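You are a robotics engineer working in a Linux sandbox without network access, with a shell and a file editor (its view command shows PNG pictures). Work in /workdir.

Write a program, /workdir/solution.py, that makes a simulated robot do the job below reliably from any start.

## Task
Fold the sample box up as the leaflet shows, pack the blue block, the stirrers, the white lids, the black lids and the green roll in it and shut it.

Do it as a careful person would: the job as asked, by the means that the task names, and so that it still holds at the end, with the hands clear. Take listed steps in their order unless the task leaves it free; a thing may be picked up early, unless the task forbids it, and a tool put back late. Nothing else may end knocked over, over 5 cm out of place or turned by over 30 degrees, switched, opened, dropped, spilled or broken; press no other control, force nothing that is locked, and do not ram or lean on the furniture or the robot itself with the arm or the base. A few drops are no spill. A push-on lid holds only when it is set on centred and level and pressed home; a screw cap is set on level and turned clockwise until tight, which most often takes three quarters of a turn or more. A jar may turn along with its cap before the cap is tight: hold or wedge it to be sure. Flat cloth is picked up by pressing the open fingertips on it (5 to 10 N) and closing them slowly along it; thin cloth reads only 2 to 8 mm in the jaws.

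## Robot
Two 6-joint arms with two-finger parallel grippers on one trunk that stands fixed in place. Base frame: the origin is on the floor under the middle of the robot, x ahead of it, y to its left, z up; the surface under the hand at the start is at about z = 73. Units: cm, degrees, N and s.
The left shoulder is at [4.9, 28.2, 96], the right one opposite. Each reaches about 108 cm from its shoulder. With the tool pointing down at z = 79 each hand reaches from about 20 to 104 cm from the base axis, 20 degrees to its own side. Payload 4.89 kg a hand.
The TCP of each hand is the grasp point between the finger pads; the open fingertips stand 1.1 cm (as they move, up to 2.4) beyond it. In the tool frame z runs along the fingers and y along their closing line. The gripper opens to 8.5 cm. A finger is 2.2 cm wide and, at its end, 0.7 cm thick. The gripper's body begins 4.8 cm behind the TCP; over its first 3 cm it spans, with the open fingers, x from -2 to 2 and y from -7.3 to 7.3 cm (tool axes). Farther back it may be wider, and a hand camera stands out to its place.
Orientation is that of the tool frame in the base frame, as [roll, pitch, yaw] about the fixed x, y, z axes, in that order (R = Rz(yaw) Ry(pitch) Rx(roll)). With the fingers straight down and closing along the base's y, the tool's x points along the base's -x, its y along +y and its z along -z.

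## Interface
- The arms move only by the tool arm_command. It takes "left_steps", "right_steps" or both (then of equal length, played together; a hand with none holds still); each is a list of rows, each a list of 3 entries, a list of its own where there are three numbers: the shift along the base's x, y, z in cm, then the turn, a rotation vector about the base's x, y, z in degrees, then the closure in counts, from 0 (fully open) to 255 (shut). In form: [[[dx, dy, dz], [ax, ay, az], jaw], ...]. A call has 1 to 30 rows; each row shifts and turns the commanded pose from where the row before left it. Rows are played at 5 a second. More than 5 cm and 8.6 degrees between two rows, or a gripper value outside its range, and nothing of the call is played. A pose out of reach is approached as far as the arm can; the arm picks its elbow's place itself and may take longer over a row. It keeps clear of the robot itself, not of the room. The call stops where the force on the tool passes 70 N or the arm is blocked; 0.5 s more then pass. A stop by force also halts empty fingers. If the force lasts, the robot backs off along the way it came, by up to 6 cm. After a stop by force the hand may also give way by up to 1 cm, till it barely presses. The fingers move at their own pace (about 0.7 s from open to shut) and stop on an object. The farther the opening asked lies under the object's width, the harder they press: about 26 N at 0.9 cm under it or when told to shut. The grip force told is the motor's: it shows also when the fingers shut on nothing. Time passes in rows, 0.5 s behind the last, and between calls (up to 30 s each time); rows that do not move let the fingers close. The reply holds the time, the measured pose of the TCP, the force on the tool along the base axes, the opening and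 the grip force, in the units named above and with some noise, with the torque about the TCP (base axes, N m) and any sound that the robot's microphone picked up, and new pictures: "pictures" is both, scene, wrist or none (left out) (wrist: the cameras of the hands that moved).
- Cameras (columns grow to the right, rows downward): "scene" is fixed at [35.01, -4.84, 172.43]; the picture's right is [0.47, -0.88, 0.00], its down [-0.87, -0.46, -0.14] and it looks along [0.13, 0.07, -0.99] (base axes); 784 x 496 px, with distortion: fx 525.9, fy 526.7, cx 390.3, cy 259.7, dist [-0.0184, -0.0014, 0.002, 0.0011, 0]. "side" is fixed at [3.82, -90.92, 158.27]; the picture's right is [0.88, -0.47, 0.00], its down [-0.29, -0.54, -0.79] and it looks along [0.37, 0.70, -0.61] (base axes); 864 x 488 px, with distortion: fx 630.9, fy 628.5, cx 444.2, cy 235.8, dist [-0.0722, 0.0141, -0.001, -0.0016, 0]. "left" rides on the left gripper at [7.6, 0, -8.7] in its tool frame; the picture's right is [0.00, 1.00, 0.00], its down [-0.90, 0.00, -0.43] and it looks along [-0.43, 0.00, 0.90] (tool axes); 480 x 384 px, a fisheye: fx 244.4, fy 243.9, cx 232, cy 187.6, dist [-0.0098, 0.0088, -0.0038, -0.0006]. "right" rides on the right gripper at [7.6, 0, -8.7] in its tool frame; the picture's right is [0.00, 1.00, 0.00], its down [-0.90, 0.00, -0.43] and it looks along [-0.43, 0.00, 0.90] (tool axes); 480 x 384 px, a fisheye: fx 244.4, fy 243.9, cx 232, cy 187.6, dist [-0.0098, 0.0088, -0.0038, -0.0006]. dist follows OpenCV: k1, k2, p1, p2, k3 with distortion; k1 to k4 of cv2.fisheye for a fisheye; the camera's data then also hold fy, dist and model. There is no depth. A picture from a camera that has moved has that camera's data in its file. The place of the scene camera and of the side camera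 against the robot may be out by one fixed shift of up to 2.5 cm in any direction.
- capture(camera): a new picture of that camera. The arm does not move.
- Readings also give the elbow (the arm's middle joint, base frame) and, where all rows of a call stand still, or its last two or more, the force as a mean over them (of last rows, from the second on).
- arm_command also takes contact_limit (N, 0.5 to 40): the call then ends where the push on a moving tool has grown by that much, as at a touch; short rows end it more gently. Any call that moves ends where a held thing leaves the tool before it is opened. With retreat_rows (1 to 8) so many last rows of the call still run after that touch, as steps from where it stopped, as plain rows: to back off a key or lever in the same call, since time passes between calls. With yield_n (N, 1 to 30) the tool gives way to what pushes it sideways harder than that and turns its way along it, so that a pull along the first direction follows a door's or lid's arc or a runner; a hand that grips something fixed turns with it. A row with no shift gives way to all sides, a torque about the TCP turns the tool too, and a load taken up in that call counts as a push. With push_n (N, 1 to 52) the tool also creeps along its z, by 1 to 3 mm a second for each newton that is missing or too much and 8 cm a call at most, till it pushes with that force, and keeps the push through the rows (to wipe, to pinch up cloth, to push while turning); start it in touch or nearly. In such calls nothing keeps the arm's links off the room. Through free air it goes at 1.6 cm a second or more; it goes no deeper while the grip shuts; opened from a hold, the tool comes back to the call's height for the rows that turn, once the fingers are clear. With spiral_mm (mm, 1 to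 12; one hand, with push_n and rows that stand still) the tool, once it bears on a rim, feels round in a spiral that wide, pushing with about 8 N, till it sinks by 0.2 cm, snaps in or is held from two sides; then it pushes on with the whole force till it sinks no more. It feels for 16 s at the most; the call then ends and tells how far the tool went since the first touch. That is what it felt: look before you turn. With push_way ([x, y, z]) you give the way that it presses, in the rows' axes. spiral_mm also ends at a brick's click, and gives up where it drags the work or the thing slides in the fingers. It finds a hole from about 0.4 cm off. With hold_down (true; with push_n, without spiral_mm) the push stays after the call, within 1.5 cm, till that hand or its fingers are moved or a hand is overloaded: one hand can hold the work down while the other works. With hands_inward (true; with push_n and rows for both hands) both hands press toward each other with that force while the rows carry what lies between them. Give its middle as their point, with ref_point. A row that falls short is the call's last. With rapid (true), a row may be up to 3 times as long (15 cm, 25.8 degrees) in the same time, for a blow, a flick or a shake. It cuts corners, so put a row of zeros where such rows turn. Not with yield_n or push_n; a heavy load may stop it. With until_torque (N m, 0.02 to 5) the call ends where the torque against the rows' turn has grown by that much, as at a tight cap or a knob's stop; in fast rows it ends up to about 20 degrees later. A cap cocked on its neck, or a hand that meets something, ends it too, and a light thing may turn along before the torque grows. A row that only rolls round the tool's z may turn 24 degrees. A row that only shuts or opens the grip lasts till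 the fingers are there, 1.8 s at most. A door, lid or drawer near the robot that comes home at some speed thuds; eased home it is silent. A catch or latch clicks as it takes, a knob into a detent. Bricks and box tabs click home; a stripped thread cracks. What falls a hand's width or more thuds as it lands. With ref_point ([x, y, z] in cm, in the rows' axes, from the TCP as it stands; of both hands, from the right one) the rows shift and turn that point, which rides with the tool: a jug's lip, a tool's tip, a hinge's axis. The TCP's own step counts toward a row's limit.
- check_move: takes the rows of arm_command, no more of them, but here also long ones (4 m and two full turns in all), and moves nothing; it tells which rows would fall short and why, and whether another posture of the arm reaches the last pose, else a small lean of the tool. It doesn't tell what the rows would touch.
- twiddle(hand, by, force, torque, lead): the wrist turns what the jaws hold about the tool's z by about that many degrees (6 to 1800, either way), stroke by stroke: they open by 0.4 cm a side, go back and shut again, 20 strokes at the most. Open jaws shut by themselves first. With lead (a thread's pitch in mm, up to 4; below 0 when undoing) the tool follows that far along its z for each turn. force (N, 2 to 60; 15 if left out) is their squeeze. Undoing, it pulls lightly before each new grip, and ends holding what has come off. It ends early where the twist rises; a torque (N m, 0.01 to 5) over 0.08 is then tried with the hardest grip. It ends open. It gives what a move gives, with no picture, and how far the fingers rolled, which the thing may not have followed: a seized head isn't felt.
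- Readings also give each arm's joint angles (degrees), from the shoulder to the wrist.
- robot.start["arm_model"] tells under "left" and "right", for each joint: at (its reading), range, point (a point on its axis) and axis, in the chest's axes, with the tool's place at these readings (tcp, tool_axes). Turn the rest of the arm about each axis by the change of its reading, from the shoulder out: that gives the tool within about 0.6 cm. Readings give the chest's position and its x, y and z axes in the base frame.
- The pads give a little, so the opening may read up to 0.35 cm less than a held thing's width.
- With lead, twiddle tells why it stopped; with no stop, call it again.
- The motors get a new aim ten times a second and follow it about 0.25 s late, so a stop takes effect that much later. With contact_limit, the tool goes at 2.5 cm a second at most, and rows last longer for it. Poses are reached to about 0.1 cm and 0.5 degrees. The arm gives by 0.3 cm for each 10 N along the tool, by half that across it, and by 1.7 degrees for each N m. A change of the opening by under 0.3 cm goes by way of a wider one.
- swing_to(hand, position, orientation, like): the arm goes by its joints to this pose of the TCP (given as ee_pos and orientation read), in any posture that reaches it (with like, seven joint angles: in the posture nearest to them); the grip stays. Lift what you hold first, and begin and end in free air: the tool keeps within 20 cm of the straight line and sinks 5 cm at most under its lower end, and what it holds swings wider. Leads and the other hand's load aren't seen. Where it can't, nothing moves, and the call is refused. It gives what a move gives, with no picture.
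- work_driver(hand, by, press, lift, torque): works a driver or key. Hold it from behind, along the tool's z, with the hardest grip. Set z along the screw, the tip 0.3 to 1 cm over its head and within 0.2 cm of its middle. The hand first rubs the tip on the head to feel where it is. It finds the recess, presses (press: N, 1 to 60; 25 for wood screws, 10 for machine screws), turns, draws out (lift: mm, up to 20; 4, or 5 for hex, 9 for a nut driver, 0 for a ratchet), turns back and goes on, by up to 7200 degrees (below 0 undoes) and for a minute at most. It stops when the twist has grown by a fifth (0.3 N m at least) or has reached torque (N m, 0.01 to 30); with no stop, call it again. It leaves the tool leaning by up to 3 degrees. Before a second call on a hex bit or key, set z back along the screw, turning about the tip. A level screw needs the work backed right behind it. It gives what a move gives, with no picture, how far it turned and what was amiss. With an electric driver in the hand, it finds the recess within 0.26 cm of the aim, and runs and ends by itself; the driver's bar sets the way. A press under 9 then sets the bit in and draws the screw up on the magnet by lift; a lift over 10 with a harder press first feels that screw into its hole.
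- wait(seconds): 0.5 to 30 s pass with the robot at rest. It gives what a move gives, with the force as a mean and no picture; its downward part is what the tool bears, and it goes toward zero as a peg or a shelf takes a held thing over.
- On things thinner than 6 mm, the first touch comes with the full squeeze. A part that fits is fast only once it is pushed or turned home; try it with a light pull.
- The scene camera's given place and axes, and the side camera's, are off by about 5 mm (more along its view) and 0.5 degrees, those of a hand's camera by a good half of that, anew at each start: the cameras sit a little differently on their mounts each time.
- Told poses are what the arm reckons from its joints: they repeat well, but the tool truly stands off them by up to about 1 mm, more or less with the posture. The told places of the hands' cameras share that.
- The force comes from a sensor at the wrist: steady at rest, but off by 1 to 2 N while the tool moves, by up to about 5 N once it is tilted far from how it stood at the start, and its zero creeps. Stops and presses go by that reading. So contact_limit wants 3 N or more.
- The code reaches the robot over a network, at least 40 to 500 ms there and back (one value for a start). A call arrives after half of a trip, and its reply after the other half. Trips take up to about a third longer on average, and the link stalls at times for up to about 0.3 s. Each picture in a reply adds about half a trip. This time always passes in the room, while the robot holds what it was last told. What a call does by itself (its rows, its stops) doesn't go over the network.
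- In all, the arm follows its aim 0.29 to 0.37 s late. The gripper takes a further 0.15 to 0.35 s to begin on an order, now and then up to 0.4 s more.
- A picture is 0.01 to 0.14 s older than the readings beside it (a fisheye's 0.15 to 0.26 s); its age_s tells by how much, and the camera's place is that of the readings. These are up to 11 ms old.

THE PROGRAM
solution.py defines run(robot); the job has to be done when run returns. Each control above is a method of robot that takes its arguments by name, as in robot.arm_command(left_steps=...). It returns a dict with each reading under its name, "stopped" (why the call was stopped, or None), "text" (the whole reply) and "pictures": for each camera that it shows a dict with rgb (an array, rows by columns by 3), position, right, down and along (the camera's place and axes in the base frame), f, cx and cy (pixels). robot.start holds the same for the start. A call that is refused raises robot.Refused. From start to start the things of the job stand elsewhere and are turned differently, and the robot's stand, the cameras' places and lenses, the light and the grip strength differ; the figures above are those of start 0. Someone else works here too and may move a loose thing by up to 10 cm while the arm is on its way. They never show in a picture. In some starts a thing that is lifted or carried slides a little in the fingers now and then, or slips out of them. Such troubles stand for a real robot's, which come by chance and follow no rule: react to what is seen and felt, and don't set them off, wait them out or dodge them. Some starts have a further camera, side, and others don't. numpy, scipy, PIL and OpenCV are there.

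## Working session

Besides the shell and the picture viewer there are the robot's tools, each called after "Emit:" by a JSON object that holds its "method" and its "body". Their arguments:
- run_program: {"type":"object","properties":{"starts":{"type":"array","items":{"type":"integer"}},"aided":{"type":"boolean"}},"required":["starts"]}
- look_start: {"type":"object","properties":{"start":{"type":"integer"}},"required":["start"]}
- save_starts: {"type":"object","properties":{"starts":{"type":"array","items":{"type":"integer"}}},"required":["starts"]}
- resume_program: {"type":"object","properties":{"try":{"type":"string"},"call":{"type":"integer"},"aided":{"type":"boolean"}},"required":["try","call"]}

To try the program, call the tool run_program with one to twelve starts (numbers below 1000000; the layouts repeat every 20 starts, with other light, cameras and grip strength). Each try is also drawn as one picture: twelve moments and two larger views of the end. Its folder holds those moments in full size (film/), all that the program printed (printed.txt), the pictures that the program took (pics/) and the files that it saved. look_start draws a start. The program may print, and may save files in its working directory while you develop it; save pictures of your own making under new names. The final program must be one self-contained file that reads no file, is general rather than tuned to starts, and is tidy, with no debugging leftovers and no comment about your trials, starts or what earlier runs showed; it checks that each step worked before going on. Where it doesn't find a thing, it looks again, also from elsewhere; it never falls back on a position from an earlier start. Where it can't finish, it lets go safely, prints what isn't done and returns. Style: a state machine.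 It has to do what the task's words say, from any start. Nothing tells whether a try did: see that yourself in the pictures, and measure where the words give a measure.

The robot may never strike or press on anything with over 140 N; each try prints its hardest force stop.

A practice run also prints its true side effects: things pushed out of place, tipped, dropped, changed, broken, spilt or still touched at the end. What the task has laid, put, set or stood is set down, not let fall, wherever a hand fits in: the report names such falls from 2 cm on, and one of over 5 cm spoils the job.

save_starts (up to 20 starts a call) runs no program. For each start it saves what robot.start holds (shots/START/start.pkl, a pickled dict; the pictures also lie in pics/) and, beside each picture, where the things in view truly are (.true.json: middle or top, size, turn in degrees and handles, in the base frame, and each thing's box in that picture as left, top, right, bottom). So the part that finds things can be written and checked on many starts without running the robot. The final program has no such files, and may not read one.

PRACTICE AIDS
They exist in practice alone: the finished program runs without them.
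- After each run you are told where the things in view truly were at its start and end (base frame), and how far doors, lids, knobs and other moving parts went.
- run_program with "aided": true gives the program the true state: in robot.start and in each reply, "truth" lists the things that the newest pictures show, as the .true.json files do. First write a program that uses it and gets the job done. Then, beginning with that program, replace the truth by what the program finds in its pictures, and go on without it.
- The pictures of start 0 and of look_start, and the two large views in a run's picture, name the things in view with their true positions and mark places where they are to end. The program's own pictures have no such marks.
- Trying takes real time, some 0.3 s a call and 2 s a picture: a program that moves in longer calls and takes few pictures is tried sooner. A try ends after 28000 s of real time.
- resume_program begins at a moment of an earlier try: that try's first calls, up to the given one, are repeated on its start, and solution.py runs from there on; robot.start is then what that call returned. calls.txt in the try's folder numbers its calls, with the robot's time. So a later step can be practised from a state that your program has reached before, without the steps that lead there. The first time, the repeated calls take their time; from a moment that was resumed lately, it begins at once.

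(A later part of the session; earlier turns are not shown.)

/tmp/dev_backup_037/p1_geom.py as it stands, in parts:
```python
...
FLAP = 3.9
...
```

View /workdir/pics/a.png

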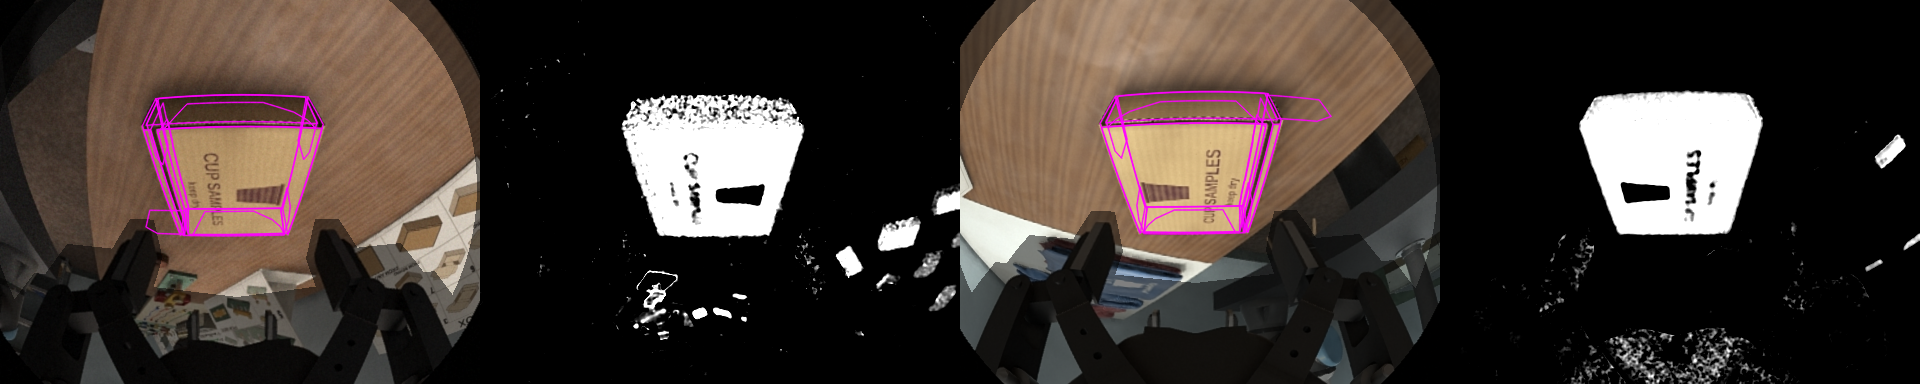

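```bash
cd /workdir && ./B && cat > R <<'EOF'
#!/bin/bash
# R run : short digest of each start
for d in /workdir/runs/$1_*; do
echo "### $(basename $d): $(grep '== END' $d/log.txt) | last: $(grep 'SEE' $d/log.txt | tail -2 | grep -o 'BW=[0-9]*\|LID=[0-9]*\|FLAP=[0-9]*' | sort -u | tr '\n' ' ')"
grep '^!!\|^== CLEAR\|^== MAKE\|^== FIND\|^== RECOVER\|Traceback' $d/log.txt | cut -c1-170
grep -v 'folded, packed' $d/printed.txt | cut -c1-170
done
EOF
chmod +x R
```

```text
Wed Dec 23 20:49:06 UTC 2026
```

Emit:
{"method": "run_program", "body": {"starts": [0,3,5,6,8,9,11,12,14,38,41,47], "aided": true}}

```text
start 0: the program ran to its end; ended at 590 s after 283 calls; force stops 0; side effects: none; picture: runs/041_start0/film.png
truly, at the start (base frame, cm): sample box middle [42.4, -6.0, 73.1], turned -102.0 degrees; blue block middle [66.7, 11.6, 73.8], turned -81.0 degrees; sample box inside top [42.6, -6.0, 73.3], turned -102.0 degrees; stirrers middle [36.9, -27.6, 73.8], turned 80.0 degrees; white lids middle [37.8, 18.2, 73.8], turned -96.0 degrees; black lids middle [49.9, -29.3, 73.8], turned 23.0 degrees; green roll middle [52.8, 16.2, 73.8], turned -65.0 degrees; sample box right lid wing middle [59.5, -20.9, 73.1], turned to 0.0 degrees (shut 90.0, open 0.0); sample box right back ear middle [49.7, -19.8, 73.1], turned to 0.0 degrees (shut 90.0, open 0.0); brass thumb nut middle [47.7, -50.7, 79.9], turned -90.0 degrees; rusty wheel middle [39.7, -39.5, 74.1], turned -90.0 degrees; sample box right side middle [39.9, -17.7, 73.1], turned to 0.0 degrees (shut 90.0, open 0.0); sample box lid middle [61.5, -10.1, 73.1], turned to 0.0 degrees (shut 90.0, open 0.0); sample box back wall middle [52.3, -8.1, 73.1], turned to -0.0 degrees (shut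 90.0, open 0.0); yellow bridge middle [47.7, -56.5, 78.6], turned -90.0 degrees; folded blue t-shirt middle [48.0, 40.8, 75.9], turned -89.0 degrees
truly, at the end (base frame, cm): sample box middle [42.8, -5.9, 73.1], turned -101.0 degrees; blue block middle [40.5, -6.2, 74.1], turned 7.0 degrees; sample box inside top [43.0, -6.0, 73.3], turned -101.0 degrees; stirrers middle [42.0, -1.0, 74.1], turned 25.0 degrees; white lids middle [41.1, -11.4, 74.1], turned -152.0 degrees; black lids middle [47.1, -3.6, 74.1], turned -2.0 degrees; green roll middle [46.4, -10.2, 74.1], turned -53.0 degrees; sample box right back ear middle [48.7, -14.2, 75.5], turned to 89.5 degrees (shut 90.0, open 0.0); sample box right lid wing middle [41.5, -15.1, 75.7], turned to 88.8 degrees (shut 90.0, open 0.0); sample box lid middle [43.4, -6.1, 77.5], turned to 93.8 degrees (shut 90.0, open 0.0); sample box right side middle [41.0, -15.4, 75.5], turned to 89.5 degrees (shut 90.0, open 0.0); sample box back wall middle [50.4, -7.4, 75.5], turned to 88.8 degrees (shut 90.0, open 0.0); sample box wall top middle [35.6, -4.6, 77.9], turned to 82.9 degrees (shut 90.0, open 0.0); sample box left side middle [44.6, 3.5, 75.5], turned to 90.3 degrees (shut 90.0, open 0.0); sample box left lid wing middle [44.9, 3.0, 75.7], turned to 91.1 degrees (shut 90.0, open 0.0); sample box right front ear middle [34.4, -11.2, 75.5], turned to 89.6 degrees (shut 90.0, open 0.0)
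truly, parts that move: sample box right lid wing turns from 90 (shut) to 0 (open) degrees: 0 at the start, 0 to 170.3 on the way, 88.8 at the end; sample box right back ear turns from 90 (shut) to 0 (open) degrees: 0 at the start, -58.8 to 167.4 on the way, 89.5 at the end; sample box right side turns from 90 (shut) to 0 (open) degrees: 0 at the start, 0 to 155.9 on the way, 89.5 at the end; sample box lid turns from 90 (shut) to 0 (open) degrees: 0 at the start, -2.5 to 93.8 on the way, 93.8 at the end; sample box back wall turns from 90 (shut) to 0 (open) degrees: -0 at the start, -0 to 88.8 on the way, 88.8 at the end; sample box left side turns from 90 (shut) to 0 (open) degrees: 0 at the start, 0 to 154.2 on the way, 90.3 at the end; sample box left back ear turns from 90 (shut) to 0 (open) degrees: 0 at the start, -52.9 to 168.1 on the way, 89.6 at the end; sample box left front ear turns from 90 (shut) to 0 (open) degrees: -0 at the start, -52.9 to 156.9 on the way, 89.6 at the end
The box is folded, packed and shut.

start 3: the program ran to its end; ended at 678 s after 341 calls; force stops 0; side effects: none; picture: runs/041_start3/film.png
truly, at the start (base frame, cm): sample box middle [46.6, -6.4, 73.1], turned -105.0 degrees; blue block middle [66.7, 8.3, 73.8], turned -51.0 degrees; sample box inside top [46.8, -6.4, 73.3], turned -105.0 degrees; stirrers middle [47.2, -36.1, 73.8], turned 150.0 degrees; white lids middle [32.8, 12.4, 73.8], turned 165.0 degrees; black lids middle [57.4, -34.9, 73.8], turned 96.0 degrees; green roll middle [42.9, 14.2, 73.8], turned -2.0 degrees; sample box left side middle [49.8, 5.2, 73.1], turned to 0.0 degrees (shut 90.0, open 0.0); sample box left back ear middle [59.4, 2.5, 73.1], turned to 0.0 degrees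 (shut 90.0, open 0.0); sample box right back ear middle [53.1, -20.6, 73.1], turned to 0.0 degrees (shut 90.0, open 0.0); sample box left front ear middle [39.9, 7.9, 73.1], turned to -0.0 degrees (shut 90.0, open 0.0); folded blue t-shirt middle [48.1, 35.8, 75.9], turned -89.0 degrees; sample box right side middle [43.5, -18.0, 73.1], turned to 0.0 degrees (shut 90.0, open 0.0); sample box right lid wing middle [62.9, -22.2, 73.1], turned to 0.0 degrees (shut 90.0, open 0.0); folded red t-shirt middle [48.8, 36.1, 73.9], turned -91.0 degrees; sample box back wall middle [56.3, -9.1, 73.1], turned to -0.0 degrees (shut 90.0, open 0.0)
truly, at the end (base frame, cm): sample box middle [45.1, -6.1, 73.1], turned -103.0 degrees; blue block middle [42.8, -6.4, 74.1], turned 4.0 degrees; sample box inside top [45.2, -6.2, 73.3], turned -103.0 degrees; stirrers middle [44.6, -1.0, 74.1], turned -157.0 degrees; white lids middle [43.0, -11.7, 74.1], turned 120.0 degrees; black lids middle [49.3, -3.9, 74.1], turned 69.0 degrees; green roll middle [48.4, -10.4, 74.1], turned 37.0 degrees; sample box right back ear middle [50.7, -14.6, 75.5], turned to 89.5 degrees (shut 90.0, open 0.0); sample box right lid wing middle [43.5, -15.2, 75.9], turned to 90.3 degrees (shut 90.0, open 0.0); sample box lid middle [45.8, -6.3, 77.7], turned to 93.8 degrees (shut 90.0, open 0.0); sample box right side middle [42.9, -15.5, 75.5], turned to 89.6 degrees (shut 90.0, open 0.0); sample box back wall middle [52.6, -7.9, 75.5], turned to 87.4 degrees (shut 90.0, open 0.0); sample box wall top middle [37.9, -4.5, 77.8], turned to 92.8 degrees (shut 90.0, open 0.0); sample box right front ear middle [36.4, -11.1, 75.5], turned to 89.6 degrees (shut 90.0, open 0.0); sample box left lid wing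 middle [47.6, 2.7, 75.9], turned to 90.8 degrees (shut 90.0, open 0.0); sample box left side middle [47.2, 3.3, 75.5], turned to 89.9 degrees (shut 90.0, open 0.0)
truly, parts that move: sample box left side turns from 90 (shut) to 0 (open) degrees: 0 at the start, 0 to 154.8 on the way, 89.9 at the end; sample box left back ear turns from 90 (shut) to 0 (open) degrees: 0 at the start, -54.3 to 168 on the way, 89.4 at the end; sample box right back ear turns from 90 (shut) to 0 (open) degrees: 0 at the start, -55.5 to 170.5 on the way, 89.5 at the end; sample box left front ear turns from 90 (shut) to 0 (open) degrees: -0 at the start, -54.3 to 157.5 on the way, 89.6 at the end; sample box right side turns from 90 (shut) to 0 (open) degrees: 0 at the start, 0 to 155 on the way, 89.6 at the end; sample box right lid wing turns from 90 (shut) to 0 (open) degrees: 0 at the start, 0 to 170.6 on the way, 90.3 at the end; sample box back wall turns from 90 (shut) to 0 (open) degrees: -0 at the start, -0.1 to 87.4 on the way, 87.4 at the end; sample box right front ear turns from 90 (shut) to 0 (open) degrees: -0 at the start, -55.5 to 158.3 on the way, 89.6 at the end
FOLD: something lies beside the edge
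CHECK_FOLD: the front wall rests at 0 degrees
The box is folded, packed and shut.

start 5: the program ran to its end; ended at 606 s after 297 calls; force stops 0; side effects: none; picture: runs/041_start5/film.png
truly, at the start (base frame, cm): sample box middle [55.7, 3.4, 73.1], turned -77.0 degrees; blue block middle [71.6, 27.1, 73.8], turned 0.0 degrees; sample box inside top [55.9, 3.4, 73.3], turned -77.0 degrees; stirrers middle [47.8, -21.6, 73.8], turned 160.0 degrees; white lids middle [38.4, 21.1, 73.8], turned 91.0 degrees; black lids middle [72.6, -16.2, 73.8], turned -63.0 degrees; green roll middle [59.5, 25.5, 73.8], turned 111.0 degrees; folded blue t-shirt middle [58.1, 50.8, 75.9], turned -89.0 degrees; folded red t-shirt middle [58.8, 51.1, 73.9], turned -91.0 degrees; sample box left side middle [53.1, 15.1, 73.1], turned to 0.0 degrees (shut 90.0, open 0.0); sample box left back ear middle [62.8, 17.3, 73.1], turned to 0.0 degrees (shut 90.0, open 0.0); rusty wheel middle [49.7, -29.5, 74.1], turned -90.0 degrees; brass thumb nut middle [57.7, -40.7, 79.9], turned -90.0 degrees; sample box left front ear middle [43.1, 12.9, 73.1], turned to -0.0 degrees (shut 90.0, open 0.0); sample box right front ear middle [48.3, -10.6, 73.1], turned to -0.0 degrees (shut 90.0, open 0.0); sample box left lid wing middle [72.7, 18.4, 73.1], turned to 0.0 degrees (shut 90.0, open 0.0)
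truly, at the end (base frame, cm): sample box middle [54.5, 2.8, 73.1], turned -79.0 degrees; blue block middle [52.4, 1.7, 74.1], turned 28.0 degrees; sample box inside top [54.7, 2.8, 73.3], turned -79.0 degrees; stirrers middle [52.0, 7.4, 74.1], turned -134.0 degrees; white lids middle [54.8, -3.0, 74.1], turned 48.0 degrees; black lids middle [57.4, 6.7, 74.1], turned -82.0 degrees; green roll middle [59.2, 0.2, 74.1], turned 128.0 degrees; sample box left lid wing middle [53.2, 11.9, 75.7], turned to 90.0 degrees (shut 90.0, open 0.0); sample box left side middle [52.6, 12.3, 75.5], turned to 89.7 degrees (shut 90.0, open 0.0); sample box left front ear middle [46.0, 8.0, 75.5], turned to 89.6 degrees (shut 90.0, open 0.0); sample box lid middle [55.2, 2.9, 77.5], turned to 95.0 degrees (shut 90.0, open 0.0); sample box left back ear middle [60.3, 11.1, 75.5], turned to 90.3 degrees (shut 90.0, open 0.0); sample box wall top middle [47.3, 1.4, 77.8], turned to 93.5 degrees (shut 90.0, open 0.0); sample box right front ear middle [48.6, -5.2, 75.5], turned to 89.6 degrees (shut 90.0, open 0.0); sample box right side middle [56.4, -6.7, 75.5], turned to 89.8 degrees (shut 90.0, open 0.0); sample box right lid wing middle [56.8, -6.1, 75.7], turned to 89.9 degrees (shut 90.0, open 0.0)
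truly, parts that move: sample box left side turns from 90 (shut) to 0 (open) degrees: 0 at the start, 0 to 153.6 on the way, 89.7 at the end; sample box left back ear turns from 90 (shut) to 0 (open) degrees: 0 at the start, -50.6 to 167.4 on the way, 90.3 at the end; sample box left front ear turns from 90 (shut) to 0 (open) degrees: -0 at the start, -50.6 to 157.6 on the way, 89.6 at the end; sample box right front ear turns from 90 (shut) to 0 (open) degrees: -0 at the start, -42.9 to 155.5 on the way, 89.6 at the end; sample box left lid wing turns from 90 (shut) to 0 (open) degrees: 0 at the start, 0 to 169 on the way, 90 at the end; sample box right side turns from 90 (shut) to 0 (open) degrees: 0 at the start, 0 to 151.3 on the way, 89.8 at the end; sample box front wall turns from 90 (shut) to 0 (open) degrees: -0 at the start, -0 to 93 on the way, 89.4 at the end; sample box wall top turns from 90 (shut) to 0 (open) degrees: -0 at the start, -0 to 97.2 on the way, 93.5 at the end
The box is folded, packed and shut.

start 6: the program ran to its end; ended at 694 s after 307 calls; force stops 0; side effects: none; picture: runs/041_start6/film.png
truly, at the start (base frame, cm): sample box middle [54.2, -3.8, 73.1], turned -84.0 degrees; blue block middle [72.3, 19.1, 73.8], turned -20.0 degrees; sample box inside top [54.3, -3.7, 73.3], turned -84.0 degrees; stirrers middle [44.6, -25.2, 73.8], turned 100.0 degrees; white lids middle [41.2, 22.1, 73.8], turned -164.0 degrees; black lids middle [59.3, -25.9, 73.8], turned -64.0 degrees; green roll middle [58.3, 17.4, 73.8], turned 78.0 degrees; sample box right back ear middle [65.4, -14.6, 73.1], turned to 0.0 degrees (shut 90.0, open 0.0); sample box right side middle [55.5, -15.7, 73.1], turned to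 0.0 degrees (shut 90.0, open 0.0); sample box right lid wing middle [75.1, -12.5, 73.1], turned to 0.0 degrees (shut 90.0, open 0.0); brass thumb nut middle [57.7, -45.7, 79.9], turned -90.0 degrees; folded blue t-shirt middle [58.1, 45.8, 75.9], turned -89.0 degrees; rusty wheel middle [49.7, -34.5, 74.1], turned -90.0 degrees; sample box back wall middle [64.1, -2.7, 73.1], turned to -0.0 degrees (shut 90.0, open 0.0); sample box right front ear middle [45.3, -16.8, 73.1], turned to -0.0 degrees (shut 90.0, open 0.0); folded red t-shirt middle [58.8, 46.1, 73.9], turned -91.0 degrees
truly, at the end (base frame, cm): sample box middle [53.9, -4.0, 73.1], turned -87.0 degrees; blue block middle [51.8, -4.7, 74.1], turned 19.0 degrees; sample box inside top [54.1, -4.0, 73.3], turned -87.0 degrees; stirrers middle [51.9, 0.8, 74.1], turned -142.0 degrees; white lids middle [53.3, -9.8, 74.1], turned 146.0 degrees; black lids middle [57.4, -0.3, 74.1], turned -76.0 degrees; green roll middle [58.3, -7.1, 74.1], turned 103.0 degrees; sample box right lid wing middle [54.9, -13.2, 75.8], turned to 90.1 degrees (shut 90.0, open 0.0); sample box right side middle [54.4, -13.7, 75.5], turned to 89.7 degrees (shut 90.0, open 0.0); sample box right front ear middle [46.9, -11.1, 75.5], turned to 89.6 degrees (shut 90.0, open 0.0); sample box wall top middle [46.6, -4.4, 77.8], turned to 93.8 degrees (shut 90.0, open 0.0); sample box lid middle [54.6, -4.0, 77.6], turned to 94.8 degrees (shut 90.0, open 0.0); sample box left side middle [53.4, 5.6, 75.5], turned to 90.2 degrees (shut 90.0, open 0.0); sample box left lid wing middle [53.9, 5.1, 75.8], turned to 93.1 degrees (shut 90.0, open 0.0); sample box right back ear middle [61.6, -10.6, 75.5], turned to 89.7 degrees (shut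 90.0, open 0.0); sample box inner wall middle [46.9, -4.4, 75.5], turned to 85.4 degrees (shut 90.0, open 0.0)
truly, parts that move: sample box right back ear turns from 90 (shut) to 0 (open) degrees: 0 at the start, -49.6 to 170 on the way, 89.7 at the end; sample box right side turns from 90 (shut) to 0 (open) degrees: 0 at the start, 0 to 153.3 on the way, 89.7 at the end; sample box right lid wing turns from 90 (shut) to 0 (open) degrees: 0 at the start, 0 to 170.8 on the way, 90.1 at the end; sample box back wall turns from 90 (shut) to 0 (open) degrees: -0 at the start, -0.1 to 81.7 on the way, 10.6 at the end; sample box right front ear turns from 90 (shut) to 0 (open) degrees: -0 at the start, -49.6 to 155.7 on the way, 89.6 at the end; sample box left side turns from 90 (shut) to 0 (open) degrees: 0 at the start, 0 to 154.3 on the way, 90.2 at the end; sample box left front ear turns from 90 (shut) to 0 (open) degrees: -0 at the start, -53.3 to 155.7 on the way, 89.6 at the end; sample box front wall turns from 90 (shut) to 0 (open) degrees: -0 at the start, -0 to 92.7 on the way, 89.4 at the end
The box is folded, packed and shut.

start 8: the program ran to its end; ended at 649 s after 305 calls; force stops 0; side effects: none; picture: runs/041_start8/film.png
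truly, at the start (base frame, cm): sample box middle [42.2, 1.0, 73.1], turned -90.0 degrees; blue block middle [54.2, 20.9, 73.8], turned 31.0 degrees; sample box inside top [42.4, 1.0, 73.3], turned -90.0 degrees; stirrers middle [53.8, -25.6, 73.8], turned -140.0 degrees; white lids middle [33.4, 20.3, 73.8], turned -160.0 degrees; black lids middle [37.3, -22.3, 73.8], turned -55.0 degrees; green roll middle [44.7, 21.7, 73.8], turned -155.0 degrees; sample box right back ear middle [52.3, -11.0, 73.1], turned to 0.0 degrees (shut 90.0, open 0.0); sample box right lid wing middle [62.1, -9.9, 73.1], turned to 0.0 degrees (shut 90.0, open 0.0); sample box left lid wing middle [62.0, 12.1, 73.1], turned to 0.0 degrees (shut 90.0, open 0.0); brass thumb nut middle [47.7, -45.7, 79.9], turned -90.0 degrees; sample box right side middle [42.3, -11.0, 73.1], turned to 0.0 degrees (shut 90.0, open 0.0); sample box left back ear middle [52.2, 13.0, 73.1], turned to 0.0 degrees (shut 90.0, open 0.0); rusty wheel middle [39.7, -34.5, 74.1], turned -90.0 degrees; sample box back wall middle [52.3, 1.0, 73.1], turned to -0.0 degrees (shut 90.0, open 0.0); sample box lid middle [61.8, 1.1, 73.1], turned to 0.0 degrees (shut 90.0, open 0.0)
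truly, at the end (base frame, cm): sample box middle [42.8, 1.0, 73.1], turned -93.0 degrees; blue block middle [40.9, 0.5, 74.1], turned 14.0 degrees; sample box inside top [43.0, 0.9, 73.3], turned -93.0 degrees; stirrers middle [41.4, 5.8, 74.1], turned -148.0 degrees; white lids middle [41.9, -4.6, 74.1], turned 143.0 degrees; black lids middle [46.7, 4.5, 74.1], turned -81.0 degrees; sample box left lid wing middle [43.8, 10.1, 75.7], turned to 92.0 degrees (shut 90.0, open 0.0); sample box left side middle [43.3, 10.6, 75.5], turned to 90.0 degrees (shut 90.0, open 0.0); sample box left back ear middle [50.5, 7.6, 75.5], turned to 89.4 degrees (shut 90.0, open 0.0); sample box right lid wing middle [42.8, -8.2, 75.7], turned to 90.2 degrees (shut 90.0, open 0.0); sample box right back ear middle [49.8, -6.4, 75.5], turned to 89.5 degrees (shut 90.0, open 0.0); sample box right side middle [42.3, -8.7, 75.5], turned to 89.7 degrees (shut 90.0, open 0.0); sample box lid middle [43.5, 0.9, 77.5], turned to 95.1 degrees (shut 90.0, open 0.0); sample box left front ear middle [35.9, 8.1, 75.5], turned to 89.6 degrees (shut 90.0, open 0.0); sample box back wall middle [50.6, 0.6, 75.5], turned to 87.5 degrees (shut 90.0, open 0.0); sample box wall top middle [35.5, 1.3, 77.8], turned to 91.7 degrees (shut 90.0, open 0.0)
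truly, parts that move: sample box right back ear turns from 90 (shut) to 0 (open) degrees: 0 at the start, -57.4 to 167.6 on the way, 89.5 at the end; sample box right lid wing turns from 90 (shut) to 0 (open) degrees: 0 at the start, 0 to 170.9 on the way, 90.2 at the end; sample box left lid wing turns from 90 (shut) to 0 (open) degrees: 0 at the start, 0 to 171.7 on the way, 92 at the end; sample box right side turns from 90 (shut) to 0 (open) degrees: 0 at the start, 0 to 155.6 on the way, 89.7 at the end; sample box left back ear turns from 90 (shut) to 0 (open) degrees: 0 at the start, -49.9 to 169.8 on the way, 89.4 at the end; sample box back wall turns from 90 (shut) to 0 (open) degrees: -0 at the start, -0 to 87.5 on the way, 87.5 at the end; sample box lid turns from 90 (shut) to 0 (open) degrees: 0 at the start, -2.4 to 95.1 on the way, 95.1 at the end; sample box left side turns from 90 (shut) to 0 (open) degrees: 0 at the start, 0 to 153.4 on the way, 90 at the end
PACK: no sight of the black lids
CHECK_PACK: no black lids at the right place in the box
The box is folded, packed and shut.

start 9: the program ran to its end; ended at 686 s after 298 calls; force stops 0; side effects: none; picture: runs/041_start9/film.png
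truly, at the start (base frame, cm): sample box middle [51.5, -2.7, 73.1], turned -89.0 degrees; blue block middle [75.1, 20.1, 73.8], turned 71.0 degrees; sample box inside top [51.7, -2.7, 73.3], turned -89.0 degrees; stirrers middle [38.3, -24.1, 73.8], turned 81.0 degrees; white lids middle [39.4, 21.3, 73.8], turned 131.0 degrees; black lids middle [59.1, -23.4, 73.8], turned -46.0 degrees; green roll middle [63.7, 17.4, 73.8], turned 37.0 degrees; brass thumb nut middle [52.7, -45.7, 79.9], turned -90.0 degrees; rusty wheel middle [44.7, -34.5, 74.1], turned -90.0 degrees; sample box right side middle [51.8, -14.7, 73.1], turned to 0.0 degrees (shut 90.0, open 0.0); yellow bridge middle [52.7, -51.5, 78.6], turned -90.0 degrees; sample box right back ear middle [61.8, -14.4, 73.1], turned to 0.0 degrees (shut 90.0, open 0.0); new wheel middle [52.7, -51.5, 76.9], turned -90.0 degrees; sample box right front ear middle [41.6, -14.9, 73.1], turned to -0.0 degrees (shut 90.0, open 0.0); brass thumb nut middle [52.7, -57.3, 79.9], turned -90.0 degrees; sample box right lid wing middle [71.6, -13.2, 73.1], turned to 0.0 degrees (shut 90.0, open 0.0)
truly, at the end (base frame, cm): sample box middle [48.3, -1.3, 73.1], turned -80.0 degrees; blue block middle [46.3, -2.2, 74.1], turned 26.0 degrees; sample box inside top [48.4, -1.3, 73.3], turned -80.0 degrees; stirrers middle [45.6, 3.3, 74.1], turned 45.0 degrees; white lids middle [48.4, -7.0, 74.1], turned 86.0 degrees; black lids middle [51.6, 2.4, 74.1], turned -52.0 degrees; green roll middle [53.3, -4.1, 74.1], turned 69.0 degrees; sample box right lid wing middle [50.2, -10.2, 76.0], turned to 93.0 degrees (shut 90.0, open 0.0); sample box right side middle [49.9, -10.8, 75.5], turned to 89.9 degrees (shut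 90.0, open 0.0); sample box left lid wing middle [47.2, 7.8, 76.0], turned to 89.9 degrees (shut 90.0, open 0.0); sample box left side middle [46.7, 8.2, 75.5], turned to 89.7 degrees (shut 90.0, open 0.0); sample box right front ear middle [42.1, -9.2, 75.5], turned to 89.6 degrees (shut 90.0, open 0.0); sample box left back ear middle [54.3, 6.8, 75.5], turned to 89.7 degrees (shut 90.0, open 0.0); sample box lid middle [49.0, -1.2, 77.8], turned to 93.3 degrees (shut 90.0, open 0.0); sample box right back ear middle [56.7, -7.0, 75.5], turned to 89.5 degrees (shut 90.0, open 0.0); sample box wall top middle [41.0, -2.5, 77.8], turned to 93.1 degrees (shut 90.0, open 0.0)
truly, parts that move: sample box right side turns from 90 (shut) to 0 (open) degrees: 0 at the start, 0 to 153.5 on the way, 89.9 at the end; sample box right back ear turns from 90 (shut) to 0 (open) degrees: 0 at the start, -50.3 to 167 on the way, 89.5 at the end; sample box right front ear turns from 90 (shut) to 0 (open) degrees: -0 at the start, -50.4 to 154.5 on the way, 89.6 at the end; sample box right lid wing turns from 90 (shut) to 0 (open) degrees: 0 at the start, 0 to 172 on the way, 93 at the end; sample box left side turns from 90 (shut) to 0 (open) degrees: 0 at the start, 0 to 152.8 on the way, 89.7 at the end; sample box left front ear turns from 90 (shut) to 0 (open) degrees: -0 at the start, -48 to 155.8 on the way, 89.6 at the end; sample box left back ear turns from 90 (shut) to 0 (open) degrees: 0 at the start, -47.9 to 170.5 on the way, 89.7 at the end; sample box front wall turns from 90 (shut) to 0 (open) degrees: -0 at the start, -0 to 92.7 on the way, 89.4 at the end
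The box is folded, packed and shut.

start 11: the program ran to its end; ended at 651 s after 289 calls; force stops 0; side effects: none; picture: runs/041_start11/film.png
truly, at the start (base frame, cm): sample box middle [45.7, 3.5, 73.1], turned -90.0 degrees; blue block middle [68.2, 27.1, 73.8], turned 58.0 degrees; sample box inside top [45.8, 3.4, 73.3], turned -90.0 degrees; stirrers middle [38.3, -22.3, 73.8], turned -73.0 degrees; white lids middle [52.6, 24.3, 73.8], turned -61.0 degrees; black lids middle [52.7, -20.1, 73.8], turned 14.0 degrees; green roll middle [35.2, 27.0, 73.8], turned 152.0 degrees; sample box right lid wing middle [65.4, -7.6, 73.1], turned to 0.0 degrees (shut 90.0, open 0.0); sample box right back ear middle [55.6, -8.6, 73.1], turned to 0.0 degrees (shut 90.0, open 0.0); brass thumb nut middle [52.7, -40.7, 79.9], turned -90.0 degrees; sample box lid middle [65.2, 3.3, 73.1], turned to -0.0 degrees (shut 90.0, open 0.0); sample box lid flap middle [74.3, 3.3, 73.1], turned to 0.0 degrees (shut 90.0, open 0.0); leaflet middle [78.6, -46.5, 86.3], turned -90.0 degrees; sample box right side middle [45.6, -8.6, 73.1], turned to 0.0 degrees (shut 90.0, open 0.0); sample box back wall middle [55.7, 3.4, 73.1], turned to -0.0 degrees (shut 90.0, open 0.0); rusty wheel middle [44.7, -29.5, 74.1], turned -90.0 degrees
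truly, at the end (base frame, cm): sample box middle [46.2, 3.6, 73.1], turned -92.0 degrees; blue block middle [44.0, 3.0, 74.1], turned 15.0 degrees; sample box inside top [46.3, 3.6, 73.3], turned -92.0 degrees; stirrers middle [45.0, 8.5, 74.1], turned 32.0 degrees; white lids middle [45.2, -2.1, 74.1], turned -132.0 degrees; black lids middle [50.2, 6.6, 74.1], turned -18.0 degrees; green roll middle [50.3, 0.0, 74.1], turned 156.0 degrees; sample box left lid wing middle [46.9, 12.7, 76.0], turned to 89.8 degrees (shut 90.0, open 0.0); sample box left side middle [46.5, 13.2, 75.5], turned to 89.5 degrees (shut 90.0, open 0.0); sample box left back ear middle [53.8, 10.3, 75.5], turned to 89.7 degrees (shut 90.0, open 0.0); sample box lid middle [46.9, 3.5, 77.8], turned to 93.3 degrees (shut 90.0, open 0.0); sample box right lid wing middle [46.2, -5.6, 76.0], turned to 92.4 degrees (shut 90.0, open 0.0); sample box right side middle [45.8, -6.1, 75.5], turned to 90.2 degrees (shut 90.0, open 0.0); sample box left front ear middle [39.1, 10.6, 75.5], turned to 89.6 degrees (shut 90.0, open 0.0); brass thumb nut middle [52.7, -40.7, 79.9], turned -90.0 degrees; sample box wall top middle [38.8, 3.9, 77.9], turned to 84.7 degrees (shut 90.0, open 0.0)
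truly, parts that move: sample box right lid wing turns from 90 (shut) to 0 (open) degrees: 0 at the start, 0 to 172 on the way, 92.4 at the end; sample box right back ear turns from 90 (shut) to 0 (open) degrees: 0 at the start, -54.1 to 168.2 on the way, 89.7 at the end; sample box lid turns from 90 (shut) to 0 (open) degrees: -0 at the start, -2.4 to 93.3 on the way, 93.3 at the end; sample box lid flap turns from 90 (shut) to 0 (open) degrees: 0 at the start, 0 to 139 on the way, 86.3 at the end; sample box right side turns from 90 (shut) to 0 (open) degrees: 0 at the start, 0 to 154.6 on the way, 90.2 at the end; sample box back wall turns from 90 (shut) to 0 (open) degrees: -0 at the start, -0 to 81.1 on the way, 10.3 at the end; sample box left side turns from 90 (shut) to 0 (open) degrees: 0 at the start, 0 to 153.7 on the way, 89.5 at the end; sample box left back ear turns from 90 (shut) to 0 (open) degrees: 0 at the start, -51.4 to 168.6 on the way, 89.7 at the end
The box is folded, packed and shut.

start 12: the program ran to its end; ended at 635 s after 299 calls; force stops 0; side effects: none; picture: runs/041_start12/film.png
truly, at the start (base frame, cm): sample box middle [45.1, 2.3, 73.1], turned -100.0 degrees; blue block middle [65.4, 22.5, 73.8], turned 177.0 degrees; sample box inside top [45.3, 2.3, 73.3], turned -100.0 degrees; stirrers middle [46.8, -19.1, 73.8], turned -60.0 degrees; white lids middle [45.7, 23.5, 73.8], turned -85.0 degrees; black lids middle [61.9, -29.7, 73.8], turned 75.0 degrees; green roll middle [55.3, 21.9, 73.8], turned 41.0 degrees; sample box left back ear middle [56.9, 12.5, 73.1], turned to 0.0 degrees (shut 90.0, open 0.0); sample box left lid wing middle [66.5, 9.8, 73.1], turned to 0.0 degrees (shut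 90.0, open 0.0); sample box left side middle [47.1, 14.1, 73.1], turned to 0.0 degrees (shut 90.0, open 0.0); folded blue t-shirt middle [53.1, 45.8, 75.9], turned -89.0 degrees; folded red t-shirt middle [53.8, 46.1, 73.9], turned -91.0 degrees; sample box back wall middle [55.0, 0.6, 73.1], turned to -0.0 degrees (shut 90.0, open 0.0); sample box left front ear middle [37.0, 15.8, 73.1], turned to -0.0 degrees (shut 90.0, open 0.0); sample box lid middle [64.3, -1.0, 73.1], turned to 0.0 degrees (shut 90.0, open 0.0); sample box right back ear middle [52.9, -11.2, 73.1], turned to 0.0 degrees (shut 90.0, open 0.0)
truly, at the end (base frame, cm): sample box middle [45.5, 2.4, 73.1], turned -99.0 degrees; blue block middle [43.4, 2.1, 74.1], turned -172.0 degrees; sample box inside top [45.7, 2.4, 73.3], turned -99.0 degrees; stirrers middle [44.8, 7.5, 74.1], turned 26.0 degrees; white lids middle [43.8, -3.2, 74.1], turned -133.0 degrees; black lids middle [49.9, 5.0, 74.1], turned 51.0 degrees; green roll middle [49.2, -1.6, 74.1], turned 54.0 degrees; sample box left lid wing middle [47.4, 11.4, 75.8], turned to 91.7 degrees (shut 90.0, open 0.0); sample box left side middle [47.0, 12.0, 75.5], turned to 90.2 degrees (shut 90.0, open 0.0); sample box left back ear middle [53.9, 8.2, 75.5], turned to 89.4 degrees (shut 90.0, open 0.0); sample box right lid wing middle [44.6, -6.7, 75.8], turned to 90.2 degrees (shut 90.0, open 0.0); sample box lid middle [46.2, 2.3, 77.6], turned to 94.4 degrees (shut 90.0, open 0.0); sample box right side middle [44.0, -7.1, 75.5], turned to 89.7 degrees (shut 90.0, open 0.0); sample box right back ear middle [51.7, -5.6, 75.5], turned to 89.5 degrees (shut 90.0, open 0.0); sample box left front ear middle [39.3, 10.2, 75.5], turned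 to 89.6 degrees (shut 90.0, open 0.0); sample box wall top middle [38.3, 3.6, 77.8], turned to 93.7 degrees (shut 90.0, open 0.0)
truly, parts that move: sample box left back ear turns from 90 (shut) to 0 (open) degrees: 0 at the start, -54.2 to 168.7 on the way, 89.4 at the end; sample box left lid wing turns from 90 (shut) to 0 (open) degrees: 0 at the start, 0 to 171.4 on the way, 91.7 at the end; sample box left side turns from 90 (shut) to 0 (open) degrees: 0 at the start, 0 to 154.7 on the way, 90.2 at the end; sample box back wall turns from 90 (shut) to 0 (open) degrees: -0 at the start, -0 to 82.1 on the way, 10.5 at the end; sample box left front ear turns from 90 (shut) to 0 (open) degrees: -0 at the start, -54.3 to 157.4 on the way, 89.6 at the end; sample box lid turns from 90 (shut) to 0 (open) degrees: 0 at the start, -2.4 to 94.4 on the way, 94.4 at the end; sample box right back ear turns from 90 (shut) to 0 (open) degrees: 0 at the start, -52.7 to 168 on the way, 89.5 at the end; sample box right side turns from 90 (shut) to 0 (open) degrees: 0 at the start, 0 to 154.1 on the way, 89.7 at the end
The box is folded, packed and shut.

start 14: the program ran to its end; ended at 786 s after 319 calls; force stops 0; side effects: none; picture: runs/041_start14/film.png
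truly, at the start (base frame, cm): sample box middle [44.7, 2.4, 73.1], turned -88.0 degrees; blue block middle [55.0, 22.3, 73.8], turned -165.0 degrees; sample box inside top [44.8, 2.4, 73.3], turned -88.0 degrees; stirrers middle [44.3, -24.6, 73.8], turned -86.0 degrees; white lids middle [41.7, 22.7, 73.8], turned 107.0 degrees; black lids middle [51.0, -18.0, 73.8], turned 159.0 degrees; green roll middle [28.8, 20.7, 73.8], turned 69.0 degrees; leaflet middle [73.6, -51.5, 86.3], turned -90.0 degrees; sample box left back ear middle [54.3, 14.7, 73.1], turned to 0.0 degrees (shut 90.0, open 0.0); folded blue t-shirt middle [48.0, 45.8, 75.9], turned -89.0 degrees; brass thumb nut middle [47.7, -45.7, 79.9], turned -90.0 degrees; sample box right lid wing middle [64.8, -8.0, 73.1], turned to 0.0 degrees (shut 90.0, open 0.0); sample box left side middle [44.3, 14.4, 73.1], turned to 0.0 degrees (shut 90.0, open 0.0); folded red t-shirt middle [48.7, 46.1, 73.9], turned -91.0 degrees; sample box left lid wing middle [64.2, 14.0, 73.1], turned to 0.0 degrees (shut 90.0, open 0.0); sample box right back ear middle [55.0, -9.3, 73.1], turned to 0.0 degrees (shut 90.0, open 0.0)
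truly, at the end (base frame, cm): sample box middle [45.3, 2.8, 73.1], turned -91.0 degrees; blue block middle [43.2, 2.2, 74.1], turned -166.0 degrees; sample box inside top [45.4, 2.8, 73.3], turned -91.0 degrees; stirrers middle [43.7, 7.6, 74.1], turned -146.0 degrees; white lids middle [44.5, -2.8, 74.1], turned 53.0 degrees; black lids middle [49.3, 6.2, 74.1], turned 129.0 degrees; green roll middle [49.6, -0.4, 74.1], turned 90.0 degrees; sample box left lid wing middle [45.9, 12.0, 75.8], turned to 89.6 degrees (shut 90.0, open 0.0); sample box left side middle [45.4, 12.4, 75.5], turned to 89.7 degrees (shut 90.0, open 0.0); sample box left back ear middle [52.7, 9.7, 75.5], turned to 89.9 degrees (shut 90.0, open 0.0); sample box lid middle [46.0, 2.7, 77.6], turned to 94.2 degrees (shut 90.0, open 0.0); sample box right lid wing middle [45.6, -6.4, 75.8], turned to 92.7 degrees (shut 90.0, open 0.0); sample box right side middle [45.1, -6.9, 75.5], turned to 90.0 degrees (shut 90.0, open 0.0); sample box right back ear middle [52.5, -4.4, 75.5], turned to 89.9 degrees (shut 90.0, open 0.0); sample box left front ear middle [38.0, 9.6, 75.5], turned to 89.6 degrees (shut 90.0, open 0.0); sample box wall top middle [37.9, 2.9, 77.8], turned to 91.4 degrees (shut 90.0, open 0.0)
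truly, parts that move: sample box left back ear turns from 90 (shut) to 0 (open) degrees: 0 at the start, -46.2 to 170.4 on the way, 89.9 at the end; sample box right lid wing turns from 90 (shut) to 0 (open) degrees: 0 at the start, 0 to 170.9 on the way, 92.7 at the end; sample box left side turns from 90 (shut) to 0 (open) degrees: 0 at the start, 0 to 152.2 on the way, 89.7 at the end; sample box left lid wing turns from 90 (shut) to 0 (open) degrees: 0 at the start, -0.3 to 170.1 on the way, 89.6 at the end; sample box right back ear turns from 90 (shut) to 0 (open) degrees: 0 at the start, -56.7 to 168.7 on the way, 89.9 at the end; sample box right side turns from 90 (shut) to 0 (open) degrees: 0 at the start, 0 to 155.3 on the way, 90 at the end; sample box left front ear turns from 90 (shut) to 0 (open) degrees: -0 at the start, -46.2 to 156.1 on the way, 89.6 at the end; sample box back wall turns from 90 (shut) to 0 (open) degrees: -0 at the start, -0 to 81.6 on the way, 10.3 at the end
The box is folded, packed and shut.

start 38: the program ran to its end; ended at 698 s after 327 calls; force stops 0; side effects: none; picture: runs/041_start38/film.png
truly, at the start (base frame, cm): sample box middle [46.4, -3.5, 73.1], turned -87.0 degrees; blue block middle [56.1, 13.4, 73.8], turned 178.0 degrees; sample box inside top [46.6, -3.5, 73.3], turned -87.0 degrees; stirrers middle [59.1, -23.9, 73.8], turned -46.0 degrees; white lids middle [26.8, 11.5, 73.8], turned -41.0 degrees; black lids middle [36.9, -32.6, 73.8], turned 174.0 degrees; green roll middle [44.3, 14.4, 73.8], turned 41.0 degrees; sample box left back ear middle [55.8, 9.0, 73.1], turned to 0.0 degrees (shut 90.0, open 0.0); folded blue t-shirt middle [48.1, 35.8, 75.9], turned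 -89.0 degrees; sample box left lid wing middle [65.7, 8.4, 73.1], turned to 0.0 degrees (shut 90.0, open 0.0); sample box left side middle [45.9, 8.5, 73.1], turned to 0.0 degrees (shut 90.0, open 0.0); sample box right side middle [47.0, -15.5, 73.1], turned to 0.0 degrees (shut 90.0, open 0.0); folded red t-shirt middle [48.8, 36.1, 73.9], turned -91.0 degrees; sample box right back ear middle [56.9, -15.0, 73.1], turned to 0.0 degrees (shut 90.0, open 0.0); sample box right front ear middle [36.8, -15.9, 73.1], turned to -0.0 degrees (shut 90.0, open 0.0); sample box right lid wing middle [66.7, -13.6, 73.1], turned to 0.0 degrees (shut 90.0, open 0.0)
truly, at the end (base frame, cm): sample box middle [44.5, -3.0, 73.1], turned -85.0 degrees; blue block middle [42.5, -3.7, 74.1], turned -158.0 degrees; sample box inside top [44.6, -3.0, 73.3], turned -85.0 degrees; stirrers middle [42.5, 2.0, 74.1], turned 40.0 degrees; white lids middle [44.3, -8.6, 74.1], turned -75.0 degrees; black lids middle [47.9, 1.1, 74.1], turned 163.0 degrees; green roll middle [49.0, -5.7, 74.1], turned 98.0 degrees; sample box right lid wing middle [45.8, -12.1, 75.8], turned to 91.9 degrees (shut 90.0, open 0.0); sample box right side middle [45.4, -12.6, 75.5], turned to 89.8 degrees (shut 90.0, open 0.0); sample box right back ear middle [52.4, -9.3, 75.5], turned to 89.4 degrees (shut 90.0, open 0.0); sample box lid middle [45.2, -2.9, 77.6], turned to 94.2 degrees (shut 90.0, open 0.0); sample box left lid wing middle [44.1, 6.2, 75.8], turned to 90.0 degrees (shut 90.0, open 0.0); sample box left side middle [43.6, 6.6, 75.5], turned to 89.7 degrees (shut 90.0, open 0.0); sample box left back ear middle [51.1, 4.7, 75.5], turned to 89.5 degrees (shut 90.0, open 0.0); sample box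 right front ear middle [37.8, -10.4, 75.5], turned to 89.6 degrees (shut 90.0, open 0.0); sample box wall top middle [37.1, -3.7, 77.8], turned to 93.6 degrees (shut 90.0, open 0.0)
truly, parts that move: sample box left back ear turns from 90 (shut) to 0 (open) degrees: 0 at the start, -45.2 to 169.3 on the way, 89.5 at the end; sample box left lid wing turns from 90 (shut) to 0 (open) degrees: 0 at the start, 0 to 169.1 on the way, 90 at the end; sample box left side turns from 90 (shut) to 0 (open) degrees: 0 at the start, 0 to 152 on the way, 89.7 at the end; sample box right side turns from 90 (shut) to 0 (open) degrees: 0 at the start, 0 to 157.4 on the way, 89.8 at the end; sample box right back ear turns from 90 (shut) to 0 (open) degrees: 0 at the start, -63.8 to 167 on the way, 89.4 at the end; sample box right front ear turns from 90 (shut) to 0 (open) degrees: -0 at the start, -63.8 to 154.6 on the way, 89.6 at the end; sample box right lid wing turns from 90 (shut) to 0 (open) degrees: 0 at the start, 0 to 171.2 on the way, 91.9 at the end; sample box back wall turns from 90 (shut) to 0 (open) degrees: -0 at the start, -0.2 to 82 on the way, 10.5 at the end
FOLD: something lies beside the edge
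CHECK_FOLD: the front wall rests at 0 degrees
The box is folded, packed and shut.

start 41: the program ran to its end; ended at 794 s after 343 calls; force stops 0; side effects: none; picture: runs/041_start41/film.png
truly, at the start (base frame, cm): sample box middle [39.4, 0.8, 73.1], turned -87.0 degrees; blue block middle [57.9, 25.8, 73.8], turned 37.0 degrees; sample box inside top [39.6, 0.8, 73.3], turned -87.0 degrees; stirrers middle [24.6, -20.5, 73.8], turned -88.0 degrees; white lids middle [36.1, 24.6, 73.8], turned -102.0 degrees; black lids middle [51.7, -21.9, 73.8], turned 9.0 degrees; green roll middle [44.0, 21.0, 73.8], turned -144.0 degrees; sample box right back ear middle [50.0, -10.6, 73.1], turned to 0.0 degrees (shut 90.0, open 0.0); sample box right lid wing middle [59.8, -9.0, 73.1], turned to 0.0 degrees (shut 90.0, open 0.0); brass thumb nut middle [42.7, -40.7, 79.9], turned -90.0 degrees; sample box right side middle [40.1, -11.2, 73.1], turned to 0.0 degrees (shut 90.0, open 0.0); sample box left lid wing middle [58.6, 12.9, 73.1], turned to 0.0 degrees (shut 90.0, open 0.0); rusty wheel middle [34.7, -29.5, 74.1], turned -90.0 degrees; sample box back wall middle [49.4, 1.4, 73.1], turned to -0.0 degrees (shut 90.0, open 0.0); sample box lid middle [58.9, 1.9, 73.1], turned to 0.0 degrees (shut 90.0, open 0.0); sample box left back ear middle [48.7, 13.4, 73.1], turned to 0.0 degrees (shut 90.0, open 0.0)
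truly, at the end (base frame, cm): sample box middle [38.7, 1.1, 73.1], turned -87.0 degrees; blue block middle [36.4, 0.5, 74.1], turned 19.0 degrees; sample box inside top [38.9, 1.1, 73.3], turned -87.0 degrees; stirrers middle [36.7, 5.9, 74.1], turned -142.0 degrees; white lids middle [38.1, -4.7, 74.1], turned -154.0 degrees; black lids middle [42.2, 4.8, 74.1], turned -20.0 degrees; green roll middle [43.0, -2.1, 74.1], turned -120.0 degrees; sample box left back ear middle [45.7, 8.4, 75.5], turned to 89.9 degrees (shut 90.0, open 0.0); sample box left lid wing middle [38.7, 10.3, 75.9], turned to 90.0 degrees (shut 90.0, open 0.0); sample box right back ear middle [46.4, -5.6, 75.5], turned to 89.8 degrees (shut 90.0, open 0.0); sample box right lid wing middle [39.6, -8.0, 76.0], turned to 92.3 degrees (shut 90.0, open 0.0); sample box left side middle [38.3, 10.7, 75.5], turned to 89.6 degrees (shut 90.0, open 0.0); sample box right side middle [39.1, -8.6, 75.5], turned to 90.1 degrees (shut 90.0, open 0.0); brass thumb nut middle [42.7, -40.7, 79.9], turned -90.0 degrees; sample box lid middle [39.4, 1.1, 77.7], turned to 93.4 degrees (shut 90.0, open 0.0); sample box back wall middle [46.5, 1.4, 75.5], turned to 87.4 degrees (shut 90.0, open 0.0)
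truly, parts that move: sample box right back ear turns from 90 (shut) to 0 (open) degrees: 0 at the start, -50.3 to 168.4 on the way, 89.8 at the end; sample box right lid wing turns from 90 (shut) to 0 (open) degrees: 0 at the start, 0 to 171.1 on the way, 92.3 at the end; sample box right side turns from 90 (shut) to 0 (open) degrees: 0 at the start, 0 to 153.5 on the way, 90.1 at the end; sample box left lid wing turns from 90 (shut) to 0 (open) degrees: 0 at the start, 0 to 169.9 on the way, 90 at the end; sample box back wall turns from 90 (shut) to 0 (open) degrees: -0 at the start, -0.1 to 87.4 on the way, 87.4 at the end; sample box lid turns from 90 (shut) to 0 (open) degrees: 0 at the start, -2.4 to 93.4 on the way, 93.4 at the end; sample box left back ear turns from 90 (shut) to 0 (open) degrees: 0 at the start, -54.7 to 169.8 on the way, 89.9 at the end; sample box left side turns from 90 (shut) to 0 (open) degrees: 0 at the start, 0 to 154.8 on the way, 89.6 at the end
PACK: stopped in row 7 (left hand): the held thing left the tool; the commanded pose is now the measured one
CHECK_PACK: no blue block at the right place in the box
The box is folded, packed and shut.

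start 47: the program ran to its end; ended at 643 s after 291 calls; force stops 0; side effects: none; picture: runs/041_start47/film.png
truly, at the start (base frame, cm): sample box middle [66.3, -0.8, 73.1], turned 89.0 degrees; blue block middle [68.5, 20.9, 73.8], turned -132.0 degrees; sample box inside top [66.1, -0.8, 73.3], turned 89.0 degrees; stirrers middle [51.4, -21.8, 73.8], turned -169.0 degrees; white lids middle [43.9, 20.6, 73.8], turned 157.0 degrees; black lids middle [63.4, -23.8, 73.8], turned 20.0 degrees; green roll middle [52.2, 19.7, 73.8], turned 37.0 degrees; brass thumb nut middle [57.7, -45.7, 79.9], turned -90.0 degrees; rusty wheel middle [49.7, -34.5, 74.1], turned -90.0 degrees; yellow bridge middle [57.7, -51.5, 78.6], turned -90.0 degrees; new wheel middle [57.7, -51.5, 76.9], turned -90.0 degrees; sample box left side middle [66.1, -12.8, 73.1], turned to 0.0 degrees (shut 90.0, open 0.0); sample box left back ear middle [56.2, -12.6, 73.1], turned to 0.0 degrees (shut 90.0, open 0.0); bronze bush middle [57.7, -51.5, 75.1], turned -90.0 degrees; brass thumb nut middle [57.7, -57.3, 79.9], turned -90.0 degrees; sample box right lid wing middle [46.6, 10.5, 73.1], turned to 0.0 degrees (shut 90.0, open 0.0)
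truly, at the end (base frame, cm): sample box middle [68.7, -1.1, 73.1], turned 99.0 degrees; blue block middle [70.7, -0.2, 74.1], turned -154.0 degrees; sample box inside top [68.5, -1.1, 73.3], turned 99.0 degrees; stirrers middle [70.9, -5.9, 74.1], turned -136.0 degrees; white lids middle [68.6, 4.7, 74.1], turned 112.0 degrees; black lids middle [65.8, -5.2, 74.1], turned 14.0 degrees; green roll middle [64.1, 1.5, 74.1], turned 67.0 degrees; sample box left back ear middle [62.5, -9.2, 75.5], turned to 89.4 degrees (shut 90.0, open 0.0); sample box right back ear middle [60.3, 4.7, 75.5], turned to 89.4 degrees (shut 90.0, open 0.0); rusty wheel middle [49.7, -34.5, 74.1], turned -90.0 degrees; sample box right lid wing middle [66.8, 7.9, 76.0], turned to 91.0 degrees (shut 90.0, open 0.0); sample box back wall middle [61.0, -2.3, 75.5], turned to 87.3 degrees (shut 90.0, open 0.0); sample box right side middle [67.2, 8.4, 75.5], turned to 90.4 degrees (shut 90.0, open 0.0); sample box left lid wing middle [69.7, -10.3, 76.0], turned to 89.2 degrees (shut 90.0, open 0.0); sample box left side middle [70.2, -10.7, 75.5], turned to 89.5 degrees (shut 90.0, open 0.0); sample box lid middle [68.0, -1.2, 77.8], turned to 92.9 degrees (shut 90.0, open 0.0)
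truly, parts that move: sample box left side turns from 90 (shut) to 0 (open) degrees: 0 at the start, 0 to 150.7 on the way, 89.5 at the end; sample box left back ear turns from 90 (shut) to 0 (open) degrees: 0 at the start, -40.2 to 169 on the way, 89.4 at the end; sample box right lid wing turns from 90 (shut) to 0 (open) degrees: 0 at the start, 0 to 169.7 on the way, 91 at the end; sample box left lid wing turns from 90 (shut) to 0 (open) degrees: 0 at the start, -0.6 to 170.8 on the way, 89.2 at the end; sample box right back ear turns from 90 (shut) to 0 (open) degrees: 0 at the start, -40.6 to 168.3 on the way, 89.4 at the end; sample box right side turns from 90 (shut) to 0 (open) degrees: 0 at the start, 0 to 150.7 on the way, 90.4 at the end; sample box lid turns from 90 (shut) to 0 (open) degrees: 0 at the start, -2.6 to 92.9 on the way, 92.9 at the end; sample box back wall turns from 90 (shut) to 0 (open) degrees: -0 at the start, -0.1 to 87.3 on the way, 87.3 at the end
The box is folded, packed and shut.
```

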